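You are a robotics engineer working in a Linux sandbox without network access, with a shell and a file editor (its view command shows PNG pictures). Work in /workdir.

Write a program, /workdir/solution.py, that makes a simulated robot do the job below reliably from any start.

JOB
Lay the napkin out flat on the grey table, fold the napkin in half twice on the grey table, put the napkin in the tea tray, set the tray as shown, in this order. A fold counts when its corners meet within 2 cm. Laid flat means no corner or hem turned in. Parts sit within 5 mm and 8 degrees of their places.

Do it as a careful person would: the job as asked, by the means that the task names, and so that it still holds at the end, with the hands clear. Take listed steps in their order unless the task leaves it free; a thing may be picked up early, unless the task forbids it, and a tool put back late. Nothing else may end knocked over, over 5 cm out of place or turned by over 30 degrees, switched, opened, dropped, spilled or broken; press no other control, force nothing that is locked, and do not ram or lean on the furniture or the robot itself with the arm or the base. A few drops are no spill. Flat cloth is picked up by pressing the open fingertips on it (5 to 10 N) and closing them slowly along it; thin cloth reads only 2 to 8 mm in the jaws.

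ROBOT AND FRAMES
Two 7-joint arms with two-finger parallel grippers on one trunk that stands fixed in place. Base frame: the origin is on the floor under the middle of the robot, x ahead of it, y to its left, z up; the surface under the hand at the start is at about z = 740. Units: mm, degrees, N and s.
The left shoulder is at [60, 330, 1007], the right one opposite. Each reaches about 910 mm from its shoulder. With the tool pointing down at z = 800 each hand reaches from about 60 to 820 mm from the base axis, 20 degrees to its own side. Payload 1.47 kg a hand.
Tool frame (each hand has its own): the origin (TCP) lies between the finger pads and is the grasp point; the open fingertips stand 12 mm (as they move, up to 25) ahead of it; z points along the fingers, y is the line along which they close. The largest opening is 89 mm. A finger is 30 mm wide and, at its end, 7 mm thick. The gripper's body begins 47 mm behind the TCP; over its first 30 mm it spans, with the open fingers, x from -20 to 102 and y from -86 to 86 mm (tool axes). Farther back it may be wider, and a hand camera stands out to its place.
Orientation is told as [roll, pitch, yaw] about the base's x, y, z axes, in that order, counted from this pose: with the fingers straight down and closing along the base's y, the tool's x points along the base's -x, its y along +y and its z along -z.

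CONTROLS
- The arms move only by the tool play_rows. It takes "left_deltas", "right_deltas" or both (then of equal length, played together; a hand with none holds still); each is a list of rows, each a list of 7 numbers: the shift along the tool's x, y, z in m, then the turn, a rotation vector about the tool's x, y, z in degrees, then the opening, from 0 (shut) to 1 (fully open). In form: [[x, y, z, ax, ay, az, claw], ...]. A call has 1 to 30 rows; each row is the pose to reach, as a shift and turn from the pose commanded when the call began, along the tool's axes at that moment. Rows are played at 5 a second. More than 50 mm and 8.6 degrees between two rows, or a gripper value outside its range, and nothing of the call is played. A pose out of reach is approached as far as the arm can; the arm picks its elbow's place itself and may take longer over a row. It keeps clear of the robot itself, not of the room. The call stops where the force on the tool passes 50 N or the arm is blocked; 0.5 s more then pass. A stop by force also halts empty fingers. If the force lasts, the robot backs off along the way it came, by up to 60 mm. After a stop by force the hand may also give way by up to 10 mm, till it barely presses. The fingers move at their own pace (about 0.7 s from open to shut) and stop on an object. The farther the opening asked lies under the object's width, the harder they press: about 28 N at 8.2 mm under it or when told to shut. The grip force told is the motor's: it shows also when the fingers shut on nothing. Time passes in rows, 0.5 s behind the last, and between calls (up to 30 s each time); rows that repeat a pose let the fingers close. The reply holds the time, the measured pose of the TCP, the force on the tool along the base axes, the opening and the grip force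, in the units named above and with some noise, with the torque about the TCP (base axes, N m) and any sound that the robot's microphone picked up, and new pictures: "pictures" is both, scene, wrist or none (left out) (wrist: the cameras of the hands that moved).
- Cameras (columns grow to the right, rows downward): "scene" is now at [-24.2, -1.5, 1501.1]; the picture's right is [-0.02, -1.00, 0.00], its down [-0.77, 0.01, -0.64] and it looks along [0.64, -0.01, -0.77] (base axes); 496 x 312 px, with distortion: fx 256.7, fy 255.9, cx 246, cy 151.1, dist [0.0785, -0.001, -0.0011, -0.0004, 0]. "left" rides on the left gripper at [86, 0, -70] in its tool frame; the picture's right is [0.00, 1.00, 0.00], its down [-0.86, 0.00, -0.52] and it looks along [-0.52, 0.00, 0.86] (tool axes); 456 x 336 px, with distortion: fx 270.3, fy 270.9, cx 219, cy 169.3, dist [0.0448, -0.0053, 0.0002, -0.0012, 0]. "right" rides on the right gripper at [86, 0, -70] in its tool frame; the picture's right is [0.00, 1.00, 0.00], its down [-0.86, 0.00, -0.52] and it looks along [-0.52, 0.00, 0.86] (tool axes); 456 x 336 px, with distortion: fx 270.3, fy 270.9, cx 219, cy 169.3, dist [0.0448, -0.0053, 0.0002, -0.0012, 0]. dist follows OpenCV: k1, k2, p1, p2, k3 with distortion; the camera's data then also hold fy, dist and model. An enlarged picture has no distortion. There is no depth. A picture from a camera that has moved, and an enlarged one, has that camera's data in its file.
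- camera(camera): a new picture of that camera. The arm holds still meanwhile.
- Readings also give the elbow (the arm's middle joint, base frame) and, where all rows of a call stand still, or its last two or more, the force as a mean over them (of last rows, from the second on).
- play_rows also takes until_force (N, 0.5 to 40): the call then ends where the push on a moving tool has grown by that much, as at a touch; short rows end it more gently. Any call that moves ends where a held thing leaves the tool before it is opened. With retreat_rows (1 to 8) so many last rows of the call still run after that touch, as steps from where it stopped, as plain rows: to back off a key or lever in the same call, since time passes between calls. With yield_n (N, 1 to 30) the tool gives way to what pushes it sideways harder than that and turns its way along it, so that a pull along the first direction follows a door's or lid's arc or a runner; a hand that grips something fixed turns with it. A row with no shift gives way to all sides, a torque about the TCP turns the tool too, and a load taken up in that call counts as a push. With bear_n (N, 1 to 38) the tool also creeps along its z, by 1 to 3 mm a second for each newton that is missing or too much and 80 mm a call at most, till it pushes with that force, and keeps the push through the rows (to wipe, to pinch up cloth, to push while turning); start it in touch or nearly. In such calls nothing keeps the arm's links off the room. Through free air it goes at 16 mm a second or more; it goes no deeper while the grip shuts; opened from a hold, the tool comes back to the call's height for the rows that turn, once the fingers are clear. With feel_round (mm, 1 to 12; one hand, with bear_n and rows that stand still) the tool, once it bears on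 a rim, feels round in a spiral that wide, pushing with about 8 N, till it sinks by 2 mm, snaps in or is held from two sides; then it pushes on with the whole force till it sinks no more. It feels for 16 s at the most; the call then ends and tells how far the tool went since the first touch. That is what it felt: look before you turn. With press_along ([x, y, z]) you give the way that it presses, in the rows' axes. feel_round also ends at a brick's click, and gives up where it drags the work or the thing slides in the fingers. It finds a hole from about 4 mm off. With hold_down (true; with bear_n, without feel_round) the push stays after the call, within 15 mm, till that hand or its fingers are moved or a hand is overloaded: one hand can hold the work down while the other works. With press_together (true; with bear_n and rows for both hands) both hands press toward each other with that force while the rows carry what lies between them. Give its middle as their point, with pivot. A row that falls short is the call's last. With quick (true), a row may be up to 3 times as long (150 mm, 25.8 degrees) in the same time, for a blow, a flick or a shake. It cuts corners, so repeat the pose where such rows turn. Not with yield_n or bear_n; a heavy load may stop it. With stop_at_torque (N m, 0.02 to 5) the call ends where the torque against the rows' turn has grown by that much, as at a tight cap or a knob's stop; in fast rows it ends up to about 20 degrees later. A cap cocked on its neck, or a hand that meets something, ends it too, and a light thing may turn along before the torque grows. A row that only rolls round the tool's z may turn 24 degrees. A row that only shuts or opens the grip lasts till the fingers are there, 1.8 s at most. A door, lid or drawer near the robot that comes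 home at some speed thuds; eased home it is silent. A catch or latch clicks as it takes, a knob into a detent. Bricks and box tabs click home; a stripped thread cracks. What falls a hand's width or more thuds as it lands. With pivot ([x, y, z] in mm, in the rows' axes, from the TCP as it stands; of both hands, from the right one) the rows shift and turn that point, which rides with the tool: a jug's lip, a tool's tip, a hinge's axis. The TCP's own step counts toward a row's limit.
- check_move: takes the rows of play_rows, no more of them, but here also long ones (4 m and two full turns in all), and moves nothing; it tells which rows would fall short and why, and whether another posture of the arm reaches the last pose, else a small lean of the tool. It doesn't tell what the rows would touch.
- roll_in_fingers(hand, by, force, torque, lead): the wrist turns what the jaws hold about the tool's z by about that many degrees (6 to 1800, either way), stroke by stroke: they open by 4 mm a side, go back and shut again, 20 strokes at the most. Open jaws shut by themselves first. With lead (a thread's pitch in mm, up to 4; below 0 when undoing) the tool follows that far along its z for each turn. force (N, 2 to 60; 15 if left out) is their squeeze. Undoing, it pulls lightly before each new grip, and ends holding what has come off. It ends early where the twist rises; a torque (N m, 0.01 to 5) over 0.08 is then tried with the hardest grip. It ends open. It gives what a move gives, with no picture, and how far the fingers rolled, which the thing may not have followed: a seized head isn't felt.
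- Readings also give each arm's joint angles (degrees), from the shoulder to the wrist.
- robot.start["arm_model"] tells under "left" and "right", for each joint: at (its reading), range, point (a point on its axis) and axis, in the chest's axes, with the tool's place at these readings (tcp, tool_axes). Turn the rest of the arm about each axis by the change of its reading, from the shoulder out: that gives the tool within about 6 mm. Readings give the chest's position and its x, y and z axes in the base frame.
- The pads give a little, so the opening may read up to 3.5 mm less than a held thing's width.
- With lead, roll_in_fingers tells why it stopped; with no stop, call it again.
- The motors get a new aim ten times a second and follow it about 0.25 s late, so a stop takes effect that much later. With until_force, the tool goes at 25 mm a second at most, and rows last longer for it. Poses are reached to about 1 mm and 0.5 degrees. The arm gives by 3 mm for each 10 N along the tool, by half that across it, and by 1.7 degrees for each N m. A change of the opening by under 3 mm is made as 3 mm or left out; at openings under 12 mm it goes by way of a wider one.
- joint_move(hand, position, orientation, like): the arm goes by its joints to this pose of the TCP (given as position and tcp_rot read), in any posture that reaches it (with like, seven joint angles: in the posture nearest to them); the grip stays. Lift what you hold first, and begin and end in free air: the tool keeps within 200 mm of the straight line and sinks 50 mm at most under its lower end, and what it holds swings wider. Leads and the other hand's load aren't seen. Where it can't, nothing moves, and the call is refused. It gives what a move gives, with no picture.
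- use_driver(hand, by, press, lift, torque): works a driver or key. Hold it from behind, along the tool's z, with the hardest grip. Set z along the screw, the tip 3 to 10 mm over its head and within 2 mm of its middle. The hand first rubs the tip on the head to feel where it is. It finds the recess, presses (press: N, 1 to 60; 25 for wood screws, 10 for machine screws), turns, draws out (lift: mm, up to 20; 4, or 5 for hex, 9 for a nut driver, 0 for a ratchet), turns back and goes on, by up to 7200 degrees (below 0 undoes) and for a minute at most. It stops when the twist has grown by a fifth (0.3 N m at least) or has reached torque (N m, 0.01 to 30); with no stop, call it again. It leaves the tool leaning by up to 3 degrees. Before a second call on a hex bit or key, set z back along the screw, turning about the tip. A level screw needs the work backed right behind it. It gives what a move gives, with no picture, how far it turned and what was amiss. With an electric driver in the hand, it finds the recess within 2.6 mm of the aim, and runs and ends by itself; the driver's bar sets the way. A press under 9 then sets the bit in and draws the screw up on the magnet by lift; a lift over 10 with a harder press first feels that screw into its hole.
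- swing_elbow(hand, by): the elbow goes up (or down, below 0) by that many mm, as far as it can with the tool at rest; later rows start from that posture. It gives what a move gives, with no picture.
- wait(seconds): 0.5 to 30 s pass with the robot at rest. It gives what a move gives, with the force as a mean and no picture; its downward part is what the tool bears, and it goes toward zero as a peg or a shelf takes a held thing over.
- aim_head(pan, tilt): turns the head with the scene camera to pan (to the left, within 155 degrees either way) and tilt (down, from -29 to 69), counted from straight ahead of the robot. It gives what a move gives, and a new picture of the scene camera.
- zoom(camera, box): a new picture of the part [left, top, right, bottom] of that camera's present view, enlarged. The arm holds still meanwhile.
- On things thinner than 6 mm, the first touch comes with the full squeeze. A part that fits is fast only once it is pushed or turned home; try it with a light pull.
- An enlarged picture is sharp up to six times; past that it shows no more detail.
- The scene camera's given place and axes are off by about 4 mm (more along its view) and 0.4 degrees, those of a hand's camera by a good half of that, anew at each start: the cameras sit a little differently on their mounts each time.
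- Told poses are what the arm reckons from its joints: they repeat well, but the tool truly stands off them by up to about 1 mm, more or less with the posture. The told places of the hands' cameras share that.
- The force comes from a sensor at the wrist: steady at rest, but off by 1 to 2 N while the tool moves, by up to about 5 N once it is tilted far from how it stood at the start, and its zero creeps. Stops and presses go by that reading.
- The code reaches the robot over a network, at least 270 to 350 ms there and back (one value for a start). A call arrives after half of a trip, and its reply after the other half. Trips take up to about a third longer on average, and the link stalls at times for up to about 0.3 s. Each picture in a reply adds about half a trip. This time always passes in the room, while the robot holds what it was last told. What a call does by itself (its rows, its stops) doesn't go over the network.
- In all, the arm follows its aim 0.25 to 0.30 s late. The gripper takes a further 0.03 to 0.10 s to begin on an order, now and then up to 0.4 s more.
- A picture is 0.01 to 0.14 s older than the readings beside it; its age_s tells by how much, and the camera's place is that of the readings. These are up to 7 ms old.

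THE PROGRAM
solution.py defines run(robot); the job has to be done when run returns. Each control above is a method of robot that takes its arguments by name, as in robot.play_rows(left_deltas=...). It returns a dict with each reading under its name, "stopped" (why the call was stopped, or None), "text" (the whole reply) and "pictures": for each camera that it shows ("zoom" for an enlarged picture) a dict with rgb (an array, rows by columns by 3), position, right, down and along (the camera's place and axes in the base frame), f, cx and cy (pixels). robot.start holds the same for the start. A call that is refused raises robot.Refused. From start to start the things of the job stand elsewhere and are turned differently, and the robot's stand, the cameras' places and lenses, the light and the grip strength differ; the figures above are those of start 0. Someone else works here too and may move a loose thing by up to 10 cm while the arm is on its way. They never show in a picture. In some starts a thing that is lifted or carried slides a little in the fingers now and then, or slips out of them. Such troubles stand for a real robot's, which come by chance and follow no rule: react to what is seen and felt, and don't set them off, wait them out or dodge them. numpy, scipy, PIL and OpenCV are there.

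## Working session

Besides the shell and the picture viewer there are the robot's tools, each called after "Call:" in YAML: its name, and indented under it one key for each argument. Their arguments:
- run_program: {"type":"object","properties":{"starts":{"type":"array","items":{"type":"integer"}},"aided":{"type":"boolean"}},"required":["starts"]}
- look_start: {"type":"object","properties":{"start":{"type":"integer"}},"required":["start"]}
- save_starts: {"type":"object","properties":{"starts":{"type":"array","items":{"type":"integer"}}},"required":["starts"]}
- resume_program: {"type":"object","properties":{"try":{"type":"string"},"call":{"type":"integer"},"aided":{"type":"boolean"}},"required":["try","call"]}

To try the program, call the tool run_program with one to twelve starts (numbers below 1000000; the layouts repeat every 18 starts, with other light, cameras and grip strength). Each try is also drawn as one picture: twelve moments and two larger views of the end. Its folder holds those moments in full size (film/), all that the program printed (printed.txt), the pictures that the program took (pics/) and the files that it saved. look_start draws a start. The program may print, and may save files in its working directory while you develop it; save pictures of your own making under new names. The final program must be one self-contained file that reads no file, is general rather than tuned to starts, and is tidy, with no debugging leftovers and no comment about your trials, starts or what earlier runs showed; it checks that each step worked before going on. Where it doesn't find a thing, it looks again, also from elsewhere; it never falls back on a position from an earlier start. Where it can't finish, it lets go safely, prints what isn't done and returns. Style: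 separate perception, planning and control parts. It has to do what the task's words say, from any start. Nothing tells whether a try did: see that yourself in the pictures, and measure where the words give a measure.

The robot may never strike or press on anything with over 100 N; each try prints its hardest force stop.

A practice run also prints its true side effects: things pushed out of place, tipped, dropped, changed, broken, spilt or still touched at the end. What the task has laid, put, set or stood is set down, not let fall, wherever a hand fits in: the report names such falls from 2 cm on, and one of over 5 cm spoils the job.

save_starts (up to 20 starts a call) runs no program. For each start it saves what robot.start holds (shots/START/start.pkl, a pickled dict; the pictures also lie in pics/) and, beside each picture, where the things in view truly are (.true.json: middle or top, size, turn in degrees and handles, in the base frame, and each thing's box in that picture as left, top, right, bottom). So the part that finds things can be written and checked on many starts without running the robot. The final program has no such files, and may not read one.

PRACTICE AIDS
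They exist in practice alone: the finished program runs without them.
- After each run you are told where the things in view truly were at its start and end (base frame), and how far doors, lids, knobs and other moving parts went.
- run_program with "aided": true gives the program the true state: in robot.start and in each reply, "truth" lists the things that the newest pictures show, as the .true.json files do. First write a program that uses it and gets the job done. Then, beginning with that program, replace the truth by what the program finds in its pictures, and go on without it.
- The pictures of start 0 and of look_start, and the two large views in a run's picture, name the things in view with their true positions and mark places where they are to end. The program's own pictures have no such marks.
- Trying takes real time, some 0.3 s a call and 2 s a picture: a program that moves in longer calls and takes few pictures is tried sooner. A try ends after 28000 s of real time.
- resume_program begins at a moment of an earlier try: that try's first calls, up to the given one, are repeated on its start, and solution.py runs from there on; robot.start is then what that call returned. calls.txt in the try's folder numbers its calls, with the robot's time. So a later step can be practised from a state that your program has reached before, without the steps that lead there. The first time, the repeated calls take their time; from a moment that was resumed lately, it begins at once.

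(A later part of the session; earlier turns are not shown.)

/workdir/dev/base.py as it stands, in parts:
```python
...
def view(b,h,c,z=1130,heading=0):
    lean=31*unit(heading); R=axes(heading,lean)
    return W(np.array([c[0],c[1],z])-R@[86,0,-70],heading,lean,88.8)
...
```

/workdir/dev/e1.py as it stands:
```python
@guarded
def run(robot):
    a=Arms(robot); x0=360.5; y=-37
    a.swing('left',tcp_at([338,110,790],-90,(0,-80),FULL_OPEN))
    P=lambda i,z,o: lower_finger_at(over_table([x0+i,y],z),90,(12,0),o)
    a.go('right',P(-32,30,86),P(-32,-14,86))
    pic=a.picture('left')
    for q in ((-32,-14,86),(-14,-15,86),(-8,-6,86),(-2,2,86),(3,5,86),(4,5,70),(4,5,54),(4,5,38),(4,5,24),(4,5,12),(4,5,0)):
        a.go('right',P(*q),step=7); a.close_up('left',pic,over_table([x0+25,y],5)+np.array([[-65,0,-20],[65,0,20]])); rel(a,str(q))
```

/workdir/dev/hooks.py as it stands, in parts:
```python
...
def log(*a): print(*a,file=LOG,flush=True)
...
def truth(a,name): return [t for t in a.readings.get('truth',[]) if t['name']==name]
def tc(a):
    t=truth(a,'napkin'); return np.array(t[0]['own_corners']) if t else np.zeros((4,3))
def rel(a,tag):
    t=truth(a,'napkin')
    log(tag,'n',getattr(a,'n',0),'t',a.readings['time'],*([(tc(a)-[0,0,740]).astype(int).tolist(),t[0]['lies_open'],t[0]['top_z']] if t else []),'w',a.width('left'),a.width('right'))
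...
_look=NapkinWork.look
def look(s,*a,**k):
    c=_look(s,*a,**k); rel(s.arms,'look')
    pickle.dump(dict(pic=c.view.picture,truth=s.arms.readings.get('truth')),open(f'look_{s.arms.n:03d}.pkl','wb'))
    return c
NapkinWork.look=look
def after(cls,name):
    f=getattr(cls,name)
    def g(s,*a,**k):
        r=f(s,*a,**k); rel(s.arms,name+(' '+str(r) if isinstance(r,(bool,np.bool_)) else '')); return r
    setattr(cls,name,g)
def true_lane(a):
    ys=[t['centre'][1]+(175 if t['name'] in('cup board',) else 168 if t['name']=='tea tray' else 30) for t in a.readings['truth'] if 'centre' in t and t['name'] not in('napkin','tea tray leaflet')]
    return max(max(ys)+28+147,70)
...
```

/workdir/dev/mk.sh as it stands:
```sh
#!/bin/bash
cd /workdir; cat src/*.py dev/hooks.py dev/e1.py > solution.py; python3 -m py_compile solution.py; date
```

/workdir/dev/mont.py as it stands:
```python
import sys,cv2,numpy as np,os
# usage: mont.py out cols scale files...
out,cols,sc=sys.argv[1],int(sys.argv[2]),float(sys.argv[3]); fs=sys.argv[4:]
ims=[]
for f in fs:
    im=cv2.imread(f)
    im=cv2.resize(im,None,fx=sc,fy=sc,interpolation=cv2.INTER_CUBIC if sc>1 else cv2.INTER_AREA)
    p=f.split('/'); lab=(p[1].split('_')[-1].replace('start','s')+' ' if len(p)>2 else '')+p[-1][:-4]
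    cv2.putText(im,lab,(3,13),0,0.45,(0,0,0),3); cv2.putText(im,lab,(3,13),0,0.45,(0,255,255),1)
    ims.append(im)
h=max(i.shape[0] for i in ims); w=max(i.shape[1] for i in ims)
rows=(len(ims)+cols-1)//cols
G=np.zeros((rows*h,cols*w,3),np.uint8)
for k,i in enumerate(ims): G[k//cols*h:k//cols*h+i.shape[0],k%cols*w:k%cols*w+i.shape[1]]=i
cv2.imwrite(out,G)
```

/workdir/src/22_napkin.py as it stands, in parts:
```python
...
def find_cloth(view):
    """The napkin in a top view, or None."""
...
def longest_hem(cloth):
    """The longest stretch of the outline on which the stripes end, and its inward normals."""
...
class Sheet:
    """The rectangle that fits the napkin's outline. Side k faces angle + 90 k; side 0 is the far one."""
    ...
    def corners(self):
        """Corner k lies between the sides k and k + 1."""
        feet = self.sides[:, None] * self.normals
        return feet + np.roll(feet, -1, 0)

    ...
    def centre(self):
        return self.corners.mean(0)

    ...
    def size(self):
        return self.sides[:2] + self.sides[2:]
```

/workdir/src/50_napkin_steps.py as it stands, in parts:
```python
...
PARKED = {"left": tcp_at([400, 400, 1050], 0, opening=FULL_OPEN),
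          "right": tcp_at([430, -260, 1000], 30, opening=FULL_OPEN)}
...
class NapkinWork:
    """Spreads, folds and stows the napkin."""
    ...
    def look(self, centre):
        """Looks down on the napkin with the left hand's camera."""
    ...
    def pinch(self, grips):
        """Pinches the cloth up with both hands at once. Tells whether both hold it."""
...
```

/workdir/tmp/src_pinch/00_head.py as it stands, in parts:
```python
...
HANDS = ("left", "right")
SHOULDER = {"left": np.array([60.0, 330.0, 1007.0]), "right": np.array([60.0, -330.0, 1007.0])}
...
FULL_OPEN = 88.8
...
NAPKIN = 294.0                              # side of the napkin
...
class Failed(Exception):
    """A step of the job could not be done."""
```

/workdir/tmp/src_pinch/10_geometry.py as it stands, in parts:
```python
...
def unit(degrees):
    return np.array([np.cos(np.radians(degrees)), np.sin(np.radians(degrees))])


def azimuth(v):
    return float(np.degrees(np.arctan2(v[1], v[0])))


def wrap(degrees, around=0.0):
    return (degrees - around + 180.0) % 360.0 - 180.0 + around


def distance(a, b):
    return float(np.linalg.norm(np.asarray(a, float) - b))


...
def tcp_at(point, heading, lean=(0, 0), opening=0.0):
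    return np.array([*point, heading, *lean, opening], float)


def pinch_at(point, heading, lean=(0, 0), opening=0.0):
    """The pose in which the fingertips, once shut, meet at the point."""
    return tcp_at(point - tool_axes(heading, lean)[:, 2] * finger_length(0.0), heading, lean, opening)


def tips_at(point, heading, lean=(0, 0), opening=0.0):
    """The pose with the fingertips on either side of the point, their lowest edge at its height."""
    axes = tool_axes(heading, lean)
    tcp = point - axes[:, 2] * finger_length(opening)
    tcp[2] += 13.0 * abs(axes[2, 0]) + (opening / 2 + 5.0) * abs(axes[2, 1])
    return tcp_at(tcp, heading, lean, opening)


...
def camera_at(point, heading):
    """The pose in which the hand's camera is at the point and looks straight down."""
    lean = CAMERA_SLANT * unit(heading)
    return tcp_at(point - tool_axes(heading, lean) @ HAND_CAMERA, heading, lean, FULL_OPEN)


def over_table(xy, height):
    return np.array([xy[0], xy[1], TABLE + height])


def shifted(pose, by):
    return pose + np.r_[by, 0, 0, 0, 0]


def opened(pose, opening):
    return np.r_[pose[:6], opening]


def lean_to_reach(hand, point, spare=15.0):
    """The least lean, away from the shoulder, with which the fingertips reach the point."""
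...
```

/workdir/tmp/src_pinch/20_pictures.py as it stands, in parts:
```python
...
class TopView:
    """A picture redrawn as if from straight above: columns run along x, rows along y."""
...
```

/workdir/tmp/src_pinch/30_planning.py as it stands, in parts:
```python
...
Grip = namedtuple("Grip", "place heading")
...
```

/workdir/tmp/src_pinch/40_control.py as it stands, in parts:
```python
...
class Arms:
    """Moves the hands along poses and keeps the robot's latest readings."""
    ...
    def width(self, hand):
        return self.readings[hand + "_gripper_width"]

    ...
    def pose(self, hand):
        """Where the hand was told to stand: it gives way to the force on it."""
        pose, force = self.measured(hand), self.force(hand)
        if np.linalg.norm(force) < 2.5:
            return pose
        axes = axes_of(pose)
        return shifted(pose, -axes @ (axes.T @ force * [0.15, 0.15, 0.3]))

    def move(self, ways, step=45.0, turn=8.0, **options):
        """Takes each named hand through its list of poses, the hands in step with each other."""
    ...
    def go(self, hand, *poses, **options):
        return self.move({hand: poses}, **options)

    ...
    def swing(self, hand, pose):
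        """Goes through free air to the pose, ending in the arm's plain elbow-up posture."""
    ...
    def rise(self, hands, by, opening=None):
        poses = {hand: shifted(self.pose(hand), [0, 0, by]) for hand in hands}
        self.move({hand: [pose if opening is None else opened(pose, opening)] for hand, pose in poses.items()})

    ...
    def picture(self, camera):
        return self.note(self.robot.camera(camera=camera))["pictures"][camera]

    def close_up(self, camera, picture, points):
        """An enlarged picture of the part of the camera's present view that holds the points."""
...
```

Call:
resume_program:
  try: "runs/030_start30"
  call: 35
  aided: true

```text
start 30: the program ran to its end; ended at 101 s after 25 calls; force stops 0; side effects: tt cloth is still touched; picture: runs/031_start30/film.png
truly, at the start (base frame, mm): napkin middle [532.0, 286.0, 757.0], its own corners [[462.0, 284.0, 740.0], [543.0, 385.0, 763.0], [670.0, 322.0, 741.0], [496.0, 222.0, 741.0]], 34% lying open; grey table top [700.0, -135.0, 740.0], turned 90.0 degrees; tea tray top [653.0, -389.0, 745.0], turned -87.0 degrees; tea tray middle [651.0, -339.0, 749.0], turned -87.0 degrees; red saucer middle [459.0, -116.0, 752.0], turned 26.0 degrees; green tea beaker middle [442.0, -318.0, 774.0], turned -90.0 degrees; red saucer middle [442.0, -246.0, 756.0], turned -90.0 degrees; green tea beaker middle [461.0, -404.0, 774.0], turned 64.0 degrees; copper tea caddy middle [471.0, -537.0, 762.0], turned -178.0 degrees; cup board middle [442.0, -310.0, 744.0], turned -90.0 degrees
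truly, at the end (base frame, mm): napkin middle [479.0, 83.0, 741.0], its own corners [[341.0, 235.0, 734.0], [632.0, 218.0, 741.0], [616.0, -75.0, 741.0], [361.0, -49.0, 758.0]], 95% lying open; grey table top [700.0, -135.0, 740.0], turned 90.0 degrees; tea tray top [653.0, -389.0, 745.0], turned -87.0 degrees; tea tray middle [651.0, -339.0, 749.0], turned -87.0 degrees; red saucer middle [459.0, -116.0, 752.0], turned 26.0 degrees; green tea beaker middle [442.0, -318.0, 774.0], turned -90.0 degrees; red saucer middle [442.0, -246.0, 756.0], turned -90.0 degrees; green tea beaker middle [461.0, -404.0, 774.0], turned 64.0 degrees; copper tea caddy middle [471.0, -537.0, 762.0], turned -178.0 degrees; cup board middle [442.0, -310.0, 744.0], turned -90.0 degrees
```

```bash
cd /workdir; d=runs/$(ls runs | tail -1); cat $d/log.txt | cut -c1-150 | sed 's/, /,/g'; ls $d/pics | grep png | tail -13; python3 dev/mont.py tmp/a.png 4 0.7 $(ls $d/pics/*zoom*.png)
```

```text
(-32,-14,86) n 5 t 82.0 [[341,232,-6],[633,232,1],[637,-58,1],[350,-56,-9]] 0.98 745.0 w 88.8 86.0
(-14,-15,86) n 7 t 84.0 [[341,232,-6],[633,232,1],[637,-58,1],[350,-56,-9]] 0.98 745.0 w 88.8 86.0
(-8,-6,86) n 9 t 85.7 [[341,232,-6],[633,232,1],[637,-58,1],[354,-53,-5]] 0.98 751.0 w 88.8 86.0
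(-2,2,86) n 11 t 87.5 [[341,232,-6],[633,232,1],[637,-58,1],[361,-52,6]] 0.98 761.0 w 88.8 86.0
(3,5,86) n 13 t 89.2 [[341,232,-6],[633,232,1],[637,-58,1],[366,-51,12]] 0.97 767.0 w 88.8 86.0
(4,5,70) n 15 t 91.0 [[341,232,-6],[633,232,1],[637,-58,1],[367,-51,13]] 0.97 768.0 w 88.8 69.6
(4,5,54) n 17 t 93.4 [[341,232,-6],[633,232,1],[637,-58,1],[367,-50,12]] 0.97 768.0 w 88.8 53.6
(4,5,38) n 19 t 95.2 [[341,232,-6],[633,232,1],[637,-58,1],[367,-50,14]] 0.97 769.0 w 88.8 37.6
(4,5,24) n 21 t 96.8 [[341,232,-6],[633,232,1],[637,-59,1],[363,-49,18]] 0.97 770.0 w 88.8 24.0
(4,5,12) n 23 t 98.9 [[341,233,-6],[633,226,1],[627,-67,1],[363,-50,18]] 0.96 772.0 w 88.8 11.6
(4,5,0) n 25 t 100.5 [[341,235,-6],[632,218,1],[616,-75,1],[361,-49,18]] 0.95 772.0 w 88.8 2.0
047_left.png
051_left.png
053_zoom.png
056_zoom.png
058_zoom.png
060_zoom.png
063_zoom.png
065_zoom.png
067_zoom.png
070_zoom.png
072_zoom.png
074_zoom.png
077_zoom.png
```

View /workdir/tmp/a.png

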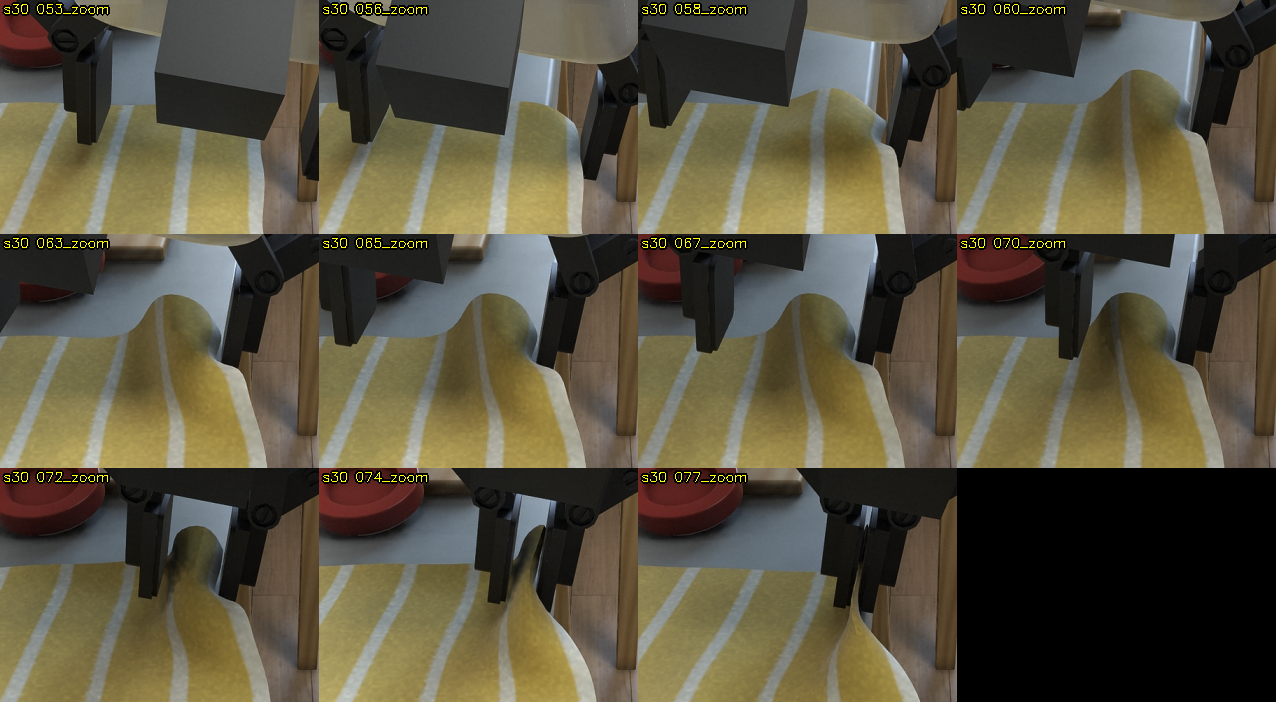

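```bash
cd /workdir; sed -i 's/for q in ((-32,-14,86).*/for q in ((-14,-15,86),(-9,-5,86),(-4,12,86),(1,28,86),(6,42,86),(12,30,86),(14,15,86),(14,6,86),(14,6,40),(14,6,24),(14,6,12),(14,6,0)):/; s/over_table(\[x0+25,y\],5)/over_table([x0+25,y],15)/' dev/e1.py; dev/mk.sh; cat > dev/r.sh <<'EOF'
#!/bin/bash
cd /workdir; d=runs/$(ls runs | tail -1); cat $d/log.txt | cut -c1-${3:-150} | sed 's/, /,/g'; python3 dev/mont.py tmp/a.png ${1:-4} ${2:-0.6} $(ls $d/pics/*zoom*.png)
EOF
chmod +x dev/r.sh
```

```text
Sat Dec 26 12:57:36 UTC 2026
```

Call:
resume_program:
  try: "runs/030_start30"
  call: 35
  aided: true

```text
start 30: the program ran to its end; ended at 105 s after 27 calls; force stops 1, the hardest at 50 N; side effects: tt cloth is still touched; picture: runs/032_start30/film.png
truly, at the start (base frame, mm): napkin middle [532.0, 286.0, 757.0], its own corners [[462.0, 284.0, 740.0], [543.0, 385.0, 763.0], [670.0, 322.0, 741.0], [496.0, 222.0, 741.0]], 34% lying open; grey table top [700.0, -135.0, 740.0], turned 90.0 degrees; tea tray top [653.0, -389.0, 745.0], turned -87.0 degrees; tea tray middle [651.0, -339.0, 749.0], turned -87.0 degrees; red saucer middle [459.0, -116.0, 752.0], turned 26.0 degrees; green tea beaker middle [442.0, -318.0, 774.0], turned -90.0 degrees; red saucer middle [442.0, -246.0, 756.0], turned -90.0 degrees; green tea beaker middle [461.0, -404.0, 774.0], turned 64.0 degrees; copper tea caddy middle [471.0, -537.0, 762.0], turned -178.0 degrees; cup board middle [442.0, -310.0, 744.0], turned -90.0 degrees
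truly, at the end (base frame, mm): napkin middle [492.0, 89.0, 741.0], its own corners [[349.0, 234.0, 740.0], [633.0, 232.0, 741.0], [640.0, -56.0, 741.0], [351.0, -52.0, 737.0]], 96% lying open; grey table top [700.0, -135.0, 740.0], turned 90.0 degrees; tea tray middle [651.0, -339.0, 749.0], turned -87.0 degrees; red saucer middle [459.0, -116.0, 752.0], turned 26.0 degrees; green tea beaker middle [442.0, -318.0, 774.0], turned -90.0 degrees; red saucer middle [442.0, -246.0, 756.0], turned -90.0 degrees; green tea beaker middle [461.0, -404.0, 774.0], turned 64.0 degrees; copper tea caddy middle [471.0, -537.0, 762.0], turned -178.0 degrees; cup board middle [442.0, -310.0, 744.0], turned -90.0 degrees
```

```bash
cd /workdir; dev/r.sh 4 0.6
```

```text
STOPPED 1 stopped (left hand): the force on the tool passed its limit at 50 N (the readings are from after the stop); the commanded pose is now the me
(-14,-15,86) n 5 t 82.9 [[349,234,0],[633,232,1],[640,-56,1],[350,-51,-4]] 0.95 753.0 w 83.2 86.0
(-9,-5,86) n 7 t 84.8 [[349,234,0],[633,232,1],[640,-56,1],[352,-51,-3]] 0.95 753.0 w 82.8 86.0
(-4,12,86) n 9 t 86.8 [[349,234,0],[633,232,1],[640,-56,1],[357,-51,13]] 0.95 757.0 w 82.8 86.0
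(1,28,86) n 11 t 88.8 [[349,234,0],[633,232,1],[640,-56,1],[351,-52,-3]] 0.96 753.0 w 82.8 86.0
(6,42,86) n 13 t 90.9 [[349,234,0],[633,232,1],[640,-56,1],[351,-52,-3]] 0.96 753.0 w 82.8 86.0
(12,30,86) n 15 t 92.7 [[349,234,0],[633,232,1],[640,-56,1],[351,-52,-3]] 0.96 753.0 w 83.2 86.0
(14,15,86) n 17 t 94.8 [[349,234,0],[633,232,1],[640,-56,1],[351,-52,-3]] 0.96 753.0 w 83.2 86.0
(14,6,86) n 19 t 96.7 [[349,234,0],[633,232,1],[640,-56,1],[351,-52,-3]] 0.96 753.0 w 83.2 86.0
(14,6,40) n 21 t 98.9 [[349,234,0],[633,232,1],[640,-56,1],[351,-52,-3]] 0.96 753.0 w 83.2 40.0
(14,6,24) n 23 t 100.7 [[349,234,0],[633,232,1],[640,-56,1],[351,-52,-3]] 0.96 753.0 w 83.2 23.6
(14,6,12) n 25 t 102.9 [[349,234,0],[633,232,1],[640,-56,1],[351,-52,-3]] 0.96 753.0 w 83.2 11.6
(14,6,0) n 27 t 104.5 [[349,234,0],[633,232,1],[640,-56,1],[351,-52,-3]] 0.96 753.0 w 83.2 0.0
```

View /workdir/tmp/a.png

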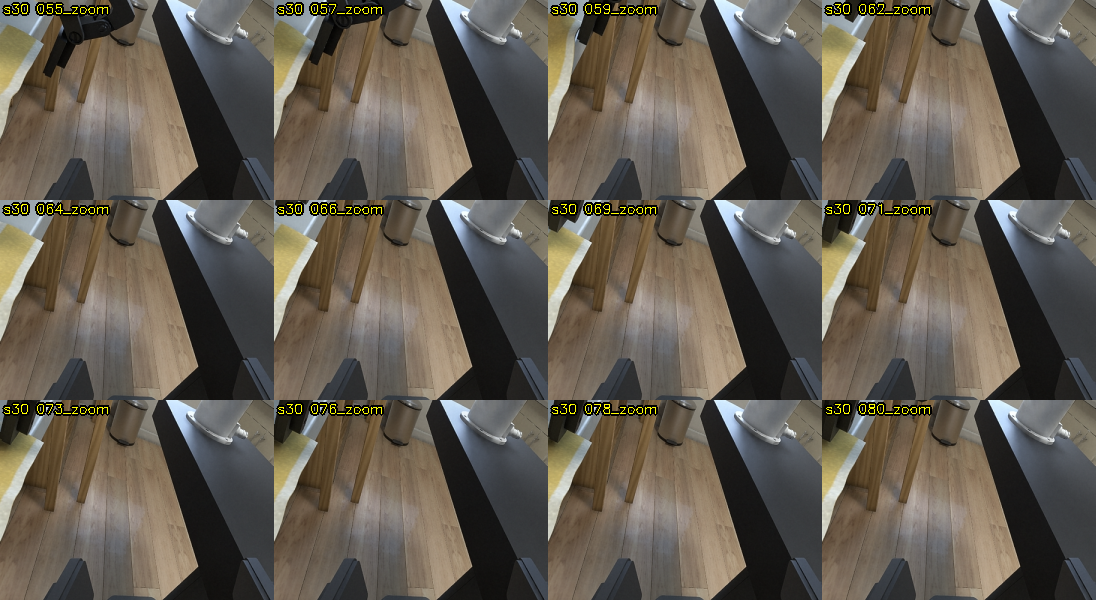

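```bash
cd /workdir; cat > dev/e1.py <<'EOF'
def gaps(a):
    C=tc(a); D=np.linalg.norm(C[:,None]-C[None],axis=2); D[np.eye(4)>0]=999
    log('GAPS',D.min(1),[(C[i]-C[D[i].argmin()]).tolist() for i in (0,2)])
@guarded
def run(robot):
    a=Arms(robot); w=NapkinWork(a); x0=360.5
    w.look(np.array([495.,120])); S=w.sheet; log(S.centre,S.size,S.angle,tc(a).mean(0))
    g={h:Grip(S.centre+s*S.normals[1]*(S.size[1]/2-35),90+S.angle) for h,s in zip(HANDS,(1,-1))}
    log(w.pinch(g)); rel(a,'pinched'); pic=a.picture('scene')
    y=S.centre[1]; half=distance(g['left'].place,g['right'].place)/2
    def P(u,z,l): return {h:pinch_at(over_table([x0+u,y+s*half],z),90,(l,0)) for h,s in zip(HANDS,(1,-1))}
    for q in ((150,110,0),(150,165,0),(270,165,10),(240,135,10),(170,70,15),(110,30,20),(70,10,25)):
        a.move({h:[p] for h,p in P(*q).items()},step=20); a.close_up('scene',pic,np.array([[x0,y-200,740],[x0+300,y+200,900],[x0,y+200,740]])); rel(a,str(q))
    poses={h:a.pose(h) for h in HANDS}
    path = ((0, 0, 12), (4, 0, 24), (10, 1, 28), (24, 8, 28), (36, 35, 28), (30, 90, 40))
    a.move({h: [opened(shifted(poses[h], [-on, 0, up]), opening) for on, up, opening in path] for h in HANDS}, step=20)
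    a.go('right',PARKED['right']); w.look(np.array([x0+150,y])); gaps(a); a.close_up('left',w.cloth.view.picture,np.array([[x0,y-170,740],[x0+260,y+170,740]]))
EOF
dev/mk.sh
```

```text
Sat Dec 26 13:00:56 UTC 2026
```

Call:
resume_program:
  try: "runs/030_start29"
  call: 55
  aided: true

```text
start 29: the program ran to its end; ended at 169 s after 30 calls; force stops 0; side effects: none; picture: runs/033_start29/film.png
truly, at the start (base frame, mm): napkin middle [587.0, 320.0, 757.0], its own corners [[526.0, 352.0, 740.0], [611.0, 405.0, 748.0], [722.0, 299.0, 741.0], [541.0, 239.0, 743.0]], 35% lying open; grey table top [700.0, -135.0, 740.0], turned 90.0 degrees; tea tray top [645.0, -408.0, 745.0], turned -95.0 degrees; tea tray middle [649.0, -358.0, 749.0], turned -95.0 degrees; red saucer middle [524.0, -80.0, 747.0], turned 177.0 degrees; green tea beaker middle [442.0, -318.0, 774.0], turned -90.0 degrees; red saucer middle [442.0, -246.0, 756.0], turned -90.0 degrees; green tea beaker middle [442.0, -386.0, 774.0], turned -90.0 degrees; copper tea caddy middle [442.0, -454.0, 779.0], turned -90.0 degrees; cup board middle [442.0, -310.0, 744.0], turned -90.0 degrees
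truly, at the end (base frame, mm): napkin middle [490.0, 126.0, 742.0], its own corners [[544.0, 282.0, 741.0], [562.0, 265.0, 742.0], [562.0, -25.0, 741.0], [564.0, -14.0, 741.0]], 51% lying open; grey table top [700.0, -135.0, 740.0], turned 90.0 degrees; tea tray top [645.0, -408.0, 745.0], turned -95.0 degrees; tea tray middle [649.0, -358.0, 749.0], turned -95.0 degrees; red saucer middle [524.0, -80.0, 747.0], turned 177.0 degrees; green tea beaker middle [442.0, -318.0, 774.0], turned -90.0 degrees; red saucer middle [442.0, -246.0, 756.0], turned -90.0 degrees; green tea beaker middle [442.0, -386.0, 774.0], turned -90.0 degrees; copper tea caddy middle [442.0, -454.0, 779.0], turned -90.0 degrees; cup board middle [442.0, -310.0, 744.0], turned -90.0 degrees
```

```bash
cd /workdir; sed -i 's|tmp/a.png ${1:-4}|tmp/a.png ${1:-4}|' dev/r.sh; dev/r.sh 4 0.6
```

```text
look n 6 t 119.3 [[349,271,9],[638,260,1],[638,-26,1],[348,-17,-10]] 0.98 749.0 w 88.8 88.8
[494.9 124.6] [283.4 285.3] -0.38479413548095176 [493.2 122.  740.2]
True
pinched n 9 t 138.3 [[382,271,12],[609,264,1],[606,-26,1],[380,-18,1]] 0.76 801.0 w 1.9 1.9
(150,110,0) n 12 t 140.6 [[455,275,8],[564,265,1],[567,-24,1],[449,-15,1]] 0.37 865.0 w 1.9 1.9
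(150,165,0) n 14 t 142.7 [[485,275,50],[539,263,38],[525,-26,35],[520,-11,35]] 0.12 920.0 w 1.9 1.9
(270,165,10) n 16 t 145.5 [[617,275,46],[655,263,37],[645,-27,38],[643,-14,35]] 0.11 921.0 w 1.9 1.9
(240,135,10) n 18 t 147.7 [[579,274,17],[621,262,7],[606,-27,6],[605,-13,4]] 0.1 890.0 w 1.9 1.9
(170,70,15) n 20 t 150.2 [[586,279,1],[612,262,1],[609,-24,1],[606,-13,1]] 0.32 825.0 w 1.9 1.9
(110,30,20) n 22 t 152.8 [[572,282,1],[594,266,1],[596,-23,1],[594,-12,1]] 0.47 783.0 w 1.9 1.9
(70,10,25) n 24 t 155.6 [[543,282,1],[562,266,1],[562,-25,1],[564,-14,1]] 0.48 763.0 w 1.9 1.9
look n 29 t 167.6 [[544,282,1],[562,265,2],[562,-25,1],[564,-14,1]] 0.51 756.0 w 88.8 88.8
GAPS [24.8 24.8 11.2 11.2] [[-18.0,17.0,-1.0],[-2.0,-11.0,0.0]]
```

View /workdir/tmp/a.png

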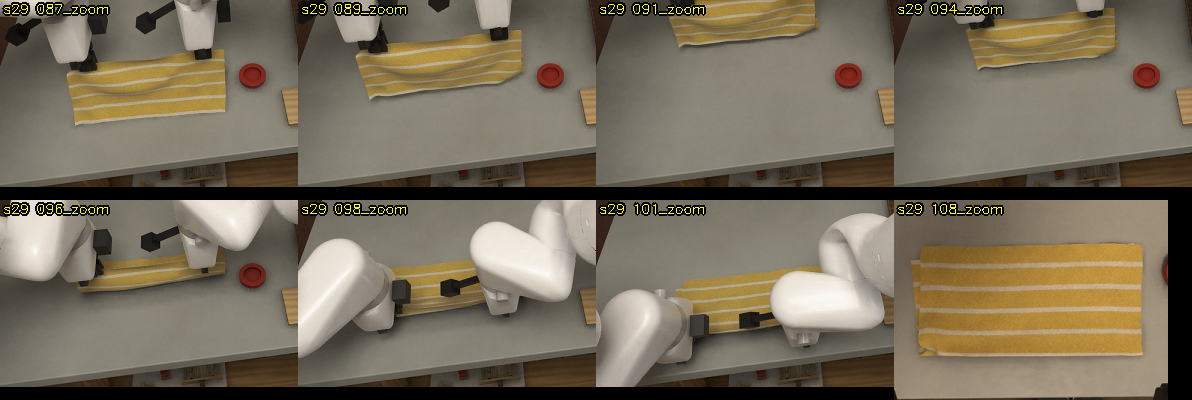

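```bash
cd /workdir; cat > src/30_planning.py <<'EOF'
# ----------------------------------------------------------------------------
# Planning: the napkin
# ----------------------------------------------------------------------------

Grip = namedtuple("Grip", "place heading")
Room = namedtuple("Room", "near far right left")  # the free part of the table


def hem_middle(cloth):
    """A place just inside the middle of the longest free hem, heading into the cloth."""
    hem, inward = longest_hem(cloth)
    middle = len(hem) // 2
    heading = azimuth(inward[max(middle - 10, 0):middle + 10].mean(0))
    return Grip(hem[middle] + 22 * unit(heading), wrap(heading, 90))


def within(room, place, margin):
    return np.clip(place, [room.near + margin, room.right + margin], [room.far - margin, room.left - margin])


def corner_towards(cloth, room, direction, inset=38.0):
    """A place to press on, just inside the cloth's farthest point in that direction."""
    tip = cloth.outline[np.argmax(cloth.outline @ unit(direction))]
    place = tip - inset * unit(azimuth(tip - cloth.centre))
    return np.array([max(place[0], room.near + 22), min(place[1], room.left - 22)])


def room_corner(room, direction):
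    """How far a corner of the cloth may be drawn in that direction."""
    ahead, leftward = unit(direction) > 0
    return np.array([room.far - 50 if ahead else room.near + 70, room.left - 40 if leftward else room.right + 35])


def is_flat(sheet, room):
    inside = all(np.allclose(within(room._replace(far=np.inf, right=-np.inf), corner, 0), corner)
                 for corner in sheet.corners)
    return inside and sheet.worst_gap < 11 and sheet.size.min() > NAPKIN - 11


def middle_line(sheet, inset):
    """For each hand its end of the line that halves the sheet from left to right."""
    half = sheet.size[1] / 2 - inset
    return {hand: Grip(sheet.centre + side * half * sheet.normals[1], sheet.angle + 90)
            for hand, side in zip(HANDS, (1, -1))}


EOF
cat > src/50_napkin_steps.py <<'EOF'
# ----------------------------------------------------------------------------
# Steps: the napkin
# ----------------------------------------------------------------------------

PARKED = {"left": tcp_at([400, 420, 1030], 0, opening=FULL_OPEN),
          "right": tcp_at([400, -420, 1030], 0, opening=FULL_OPEN)}
VIEW_HEIGHT = 440.0
PINCH_OPENING = 50.0
PINCH_INSET = 14.0
OVERHANG = 21.0


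class NapkinWork:
    """Spreads, folds and stows the napkin."""

    def __init__(self, arms):
        self.arms = arms
        self.room = None               # the free part of the table
        self.cloth = self.sheet = None  # the napkin as last seen

    def look(self, centre):
        """Looks down on the napkin with the left hand's camera."""
        if distance(self.arms.pose("right")[:3], PARKED["right"][:3]) > 20:
            self.arms.go("right", PARKED["right"])
        for _ in range(3):
            self.arms.swing("left", camera_at(over_table(centre - [55, 0], VIEW_HEIGHT), 0))
            picture = self.arms.picture("left")
            self.cloth = find_cloth(TopView(picture, picture["position"], 380, fingers=True))
            if self.cloth is None or self.cloth.whole or distance(self.cloth.centre, centre) < 15:
                break
            centre = self.cloth.centre
        if self.cloth is None:
            raise Failed("the napkin is not to be seen")
        self.sheet = Sheet(self.cloth)

    def slide(self, starts, goals, opening):
        """Presses the fingertips on the cloth and draws it over the table."""
        def tips(hand, grip, height):
            lean = lean_to_reach(hand, over_table(grip.place, 0))
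            return tips_at(over_table(grip.place, height), grip.heading, lean, opening)

        self.arms.move({h: [tips(h, starts[h], 110), tips(h, starts[h], 8)] for h in starts})
        self.arms.move({h: [tips(h, starts[h], 3)] * 4 + [tips(h, goals[h], 3)] * 2 for h in starts},
                       step=18, turn=5, bear_n=4)
        self.arms.rise(starts, 90)

    def drag(self, start, goal, opening):
        self.slide({"left": start}, {"left": goal}, opening)
        turn = Rotation.from_euler("z", goal.heading - start.heading, degrees=True).as_matrix()[:2, :2]
        self.look(goal.place + turn @ (self.cloth.centre - start.place))

    def drag_corner(self, direction):
        """Draws a corner as far as there is room: what is turned under behind it rolls out."""
        self.drag(Grip(corner_towards(self.cloth, self.room, direction), 90),
                  Grip(room_corner(self.room, direction), 90), 20)

    def stretch(self, direction):
        """Holds a corner down with the right hand and draws the opposite one away, to pull pleats out."""
        held, drawn = (corner_towards(self.cloth, self.room, d) for d in (direction, direction + 180))
        slack = np.clip(NAPKIN * np.sqrt(2) - 76 - distance(held, drawn), 0, 120)
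        goal = within(self.room._replace(far=np.inf), drawn + (slack + 12) * unit(azimuth(drawn - held)), 15)
        self.slide({"left": Grip(drawn, 90), "right": Grip(held, 90)},
                   {"left": Grip(goal, 90), "right": Grip(held, 90)}, 20)
        self.look(self.cloth.centre)

    def flatten(self):
        """Opens the heap by one of its hems, then drags and stretches it until it lies as a whole square."""
        if not is_flat(self.sheet, self.room):
            self.drag(hem_middle(self.cloth), Grip(np.array([self.room.near + 200, self.room.right + 25]), 90), 80)
        moves = [(self.drag_corner, 45), (self.drag_corner, -135), (self.stretch, -135),
                 (self.drag_corner, 135), (self.drag_corner, -45), (self.stretch, -45)]
        for move, direction in moves * 3:
            if is_flat(self.sheet, self.room):
                return
            move(direction)
        raise Failed("the napkin does not come flat")

    def pinch(self, grips):
        """Pinches the cloth up with both hands at once. Tells whether both hold it."""
        def tips(hand, height, opening=PINCH_OPENING):
            return opened(tips_at(over_table(grips[hand].place, height), grips[hand].heading, opening=PINCH_OPENING), opening)

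        self.arms.move({h: [tips(h, 130), tips(h, 8)] for h in grips})
        closing = [PINCH_OPENING] * 5 + list(np.linspace(PINCH_OPENING, 0, 11))
        self.arms.move({h: [tips(h, 3, opening) for opening in closing] for h in grips}, bear_n=7)
        self.arms.rise(grips, 40)
        return all(self.arms.width(h) > 0.7 for h in grips)

    def fold_once(self):
        """Lifts the flat napkin by its middle line and lays it down doubled, the fold towards the robot."""
        near, lane = self.room.near, self.room.right + NAPKIN / 2
        while distance(middle_line(self.sheet, 0)["right"].place, SHOULDER["right"][:2]) > 695:
            start = self.sheet.centre - (self.sheet.size[1] / 2 - 30) * self.sheet.normals[1]
            self.drag(Grip(start, 90 + self.sheet.angle), Grip(np.array([near + 165, self.room.right + 30]), 90), 80)
        grips = middle_line(self.sheet, PINCH_INSET)
        if not self.pinch(grips):
            raise Failed("the napkin's middle could not be pinched")
        half = distance(grips["left"].place, grips["right"].place) / 2
        centre, angle = self.sheet.centre, self.sheet.angle
        path = [(*centre, 165, angle, 0), (near + 250, lane, 165, 0, 10), (near + 220, lane, 135, 0, 10),
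                (near + 150, lane, 70, 0, 12), (near + 100, lane, 30, 0, 15), (near + 70, lane, 10, 0, 18)]
        ways = {hand: [pinch_at(over_table([x, y] + side * half * unit(turn + 90), height), turn + 90, (lean, 0))
                       for x, y, height, turn, lean in path] for hand, side in zip(HANDS, (1, -1))}
        self.arms.move(ways, step=20, turn=4)
        release = ((0, 0, 12), (4, 0, 24), (10, 1, 28), (20, 8, 28), (28, 35, 28), (10, 110, 40))
        self.arms.move({h: [opened(shifted(ways[h][-1], [-back, 0, up]), opening) for back, up, opening in release]
                        for h in HANDS}, step=20)
        self.look(np.array([near + 130, lane]))

    def fold_again(self):
        """Slides the strip's left end over the table's edge, takes it by its faces and lays it on the other end."""
        edge, x = self.room.left, self.room.near + 95
        for _ in range(3):
            sheet = self.sheet
            start = sheet.centre + (sheet.size[1] / 2 - 50) * sheet.normals[1]
            self.drag(Grip(start, 90 + sheet.angle), Grip(np.array([x, edge + OVERHANG - 50]), 90), 80)
            if abs(self.sheet.corners[:2, 1].mean() - edge - OVERHANG) < 4 and abs(self.sheet.angle) < 2.5:
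                break
        sheet = self.sheet
        left_end, right_end = sheet.corners[:2].mean(0), sheet.corners[2:].mean(0)
        start = np.array([left_end[0] + 8, edge + 3])
        end = right_end + [8, 0] + (left_end[1] - start[1]) * sheet.normals[1]

        def pose(place, height, lean, opening):
            return pinch_at(over_table(place, height), sheet.angle, lean * sheet.normals[1], opening)

        self.arms.go("left", pose(start + [0, 30], 130, -50, 64), pose(start + [0, 36], 5, -65, 64))
        self.arms.go("left", *[pose(start, 1, -65, opening) for opening in (64, 64, 40, 20, 8, 0, 0, 0)], step=12)
        path = ((.02, 20, -55), (.15, 50, -30), (.35, 75, 0), (.6, 75, 20), (.85, 45, 40), (1, 20, 50))
        self.arms.go("left", *[pose(start + share * (end - start), height, lean, 0) for share, height, lean in path], step=20)
        self.arms.go("left", pose(end, 20, 50, 20), pose(end, 20, 50, 20), pose(end - [0, 30], 40, 50, 20),
                     pose(end - [0, 40], 120, 30, 40), step=15)
        self.look(right_end + [0, 73])


EOF
python3 - <<'EOF'
p='/workdir/dev/hooks.py'; s=open(p).read()
s=s.replace("""    c=_look(s,*a,**k); rel(s.arms,'look')
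    pickle.dump(dict(pic=c.view.picture,truth=s.arms.readings.get('truth')),open(f'look_{s.arms.n:03d}.pkl','wb'))
    return c""","""    _look(s,*a,**k); rel(s.arms,'look'); S=s.sheet; c=s.cloth
    log('sheet',S.centre,S.size,round(S.angle,1),round(S.worst_gap,1),c.whole,S.white_side)
    pickle.dump(dict(pic=c.view.picture,truth=s.arms.readings.get('truth')),open(f'look_{s.arms.n:03d}.pkl','wb'))""")
s+='''def gaps(a,tag=''):
    C=tc(a); D=np.linalg.norm(C[:,None]-C[None],axis=2)
    if D.max()<100: log('GAPS'+tag,round(D.max(),1),(C-C[C[:,2].argmin()]).astype(int).tolist()); return
    D[np.eye(4)>0]=999; o=np.argsort(-C[:,1]); lo=[i for i in (0,3)]
    log('GAPS'+tag,D.min(1)[[o[0],o[-1]]],[(C[i]-C[D[i].argmin()]).astype(int).tolist() for i in lo])
def true_room(a):
    T=truth(a,'grey table')[0]['top']; near=T[0]-339.5
    return Room(near,min(near+385,850),true_lane(a)-147,T[1]+600)
'''
open(p,'w').write(s)
EOF
cat > dev/e1.py <<'EOF'
for m in ('pinch',): after(NapkinWork,m)
@guarded
def run(robot):
    global PINCH_INSET,PINCH_OPENING
    a=Arms(robot); w=NapkinWork(a); w.room=true_room(a); c=np.array(truth(a,'napkin')[0]['centre'][:2])
    a.swing('right',PARKED['right']); w.look(c)
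    w.flatten(); log('FLAT')
    w.fold_once(); gaps(a,'1')
    w.fold_again(); gaps(a,'2')
EOF
dev/mk.sh
```

```text
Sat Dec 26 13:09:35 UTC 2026
```

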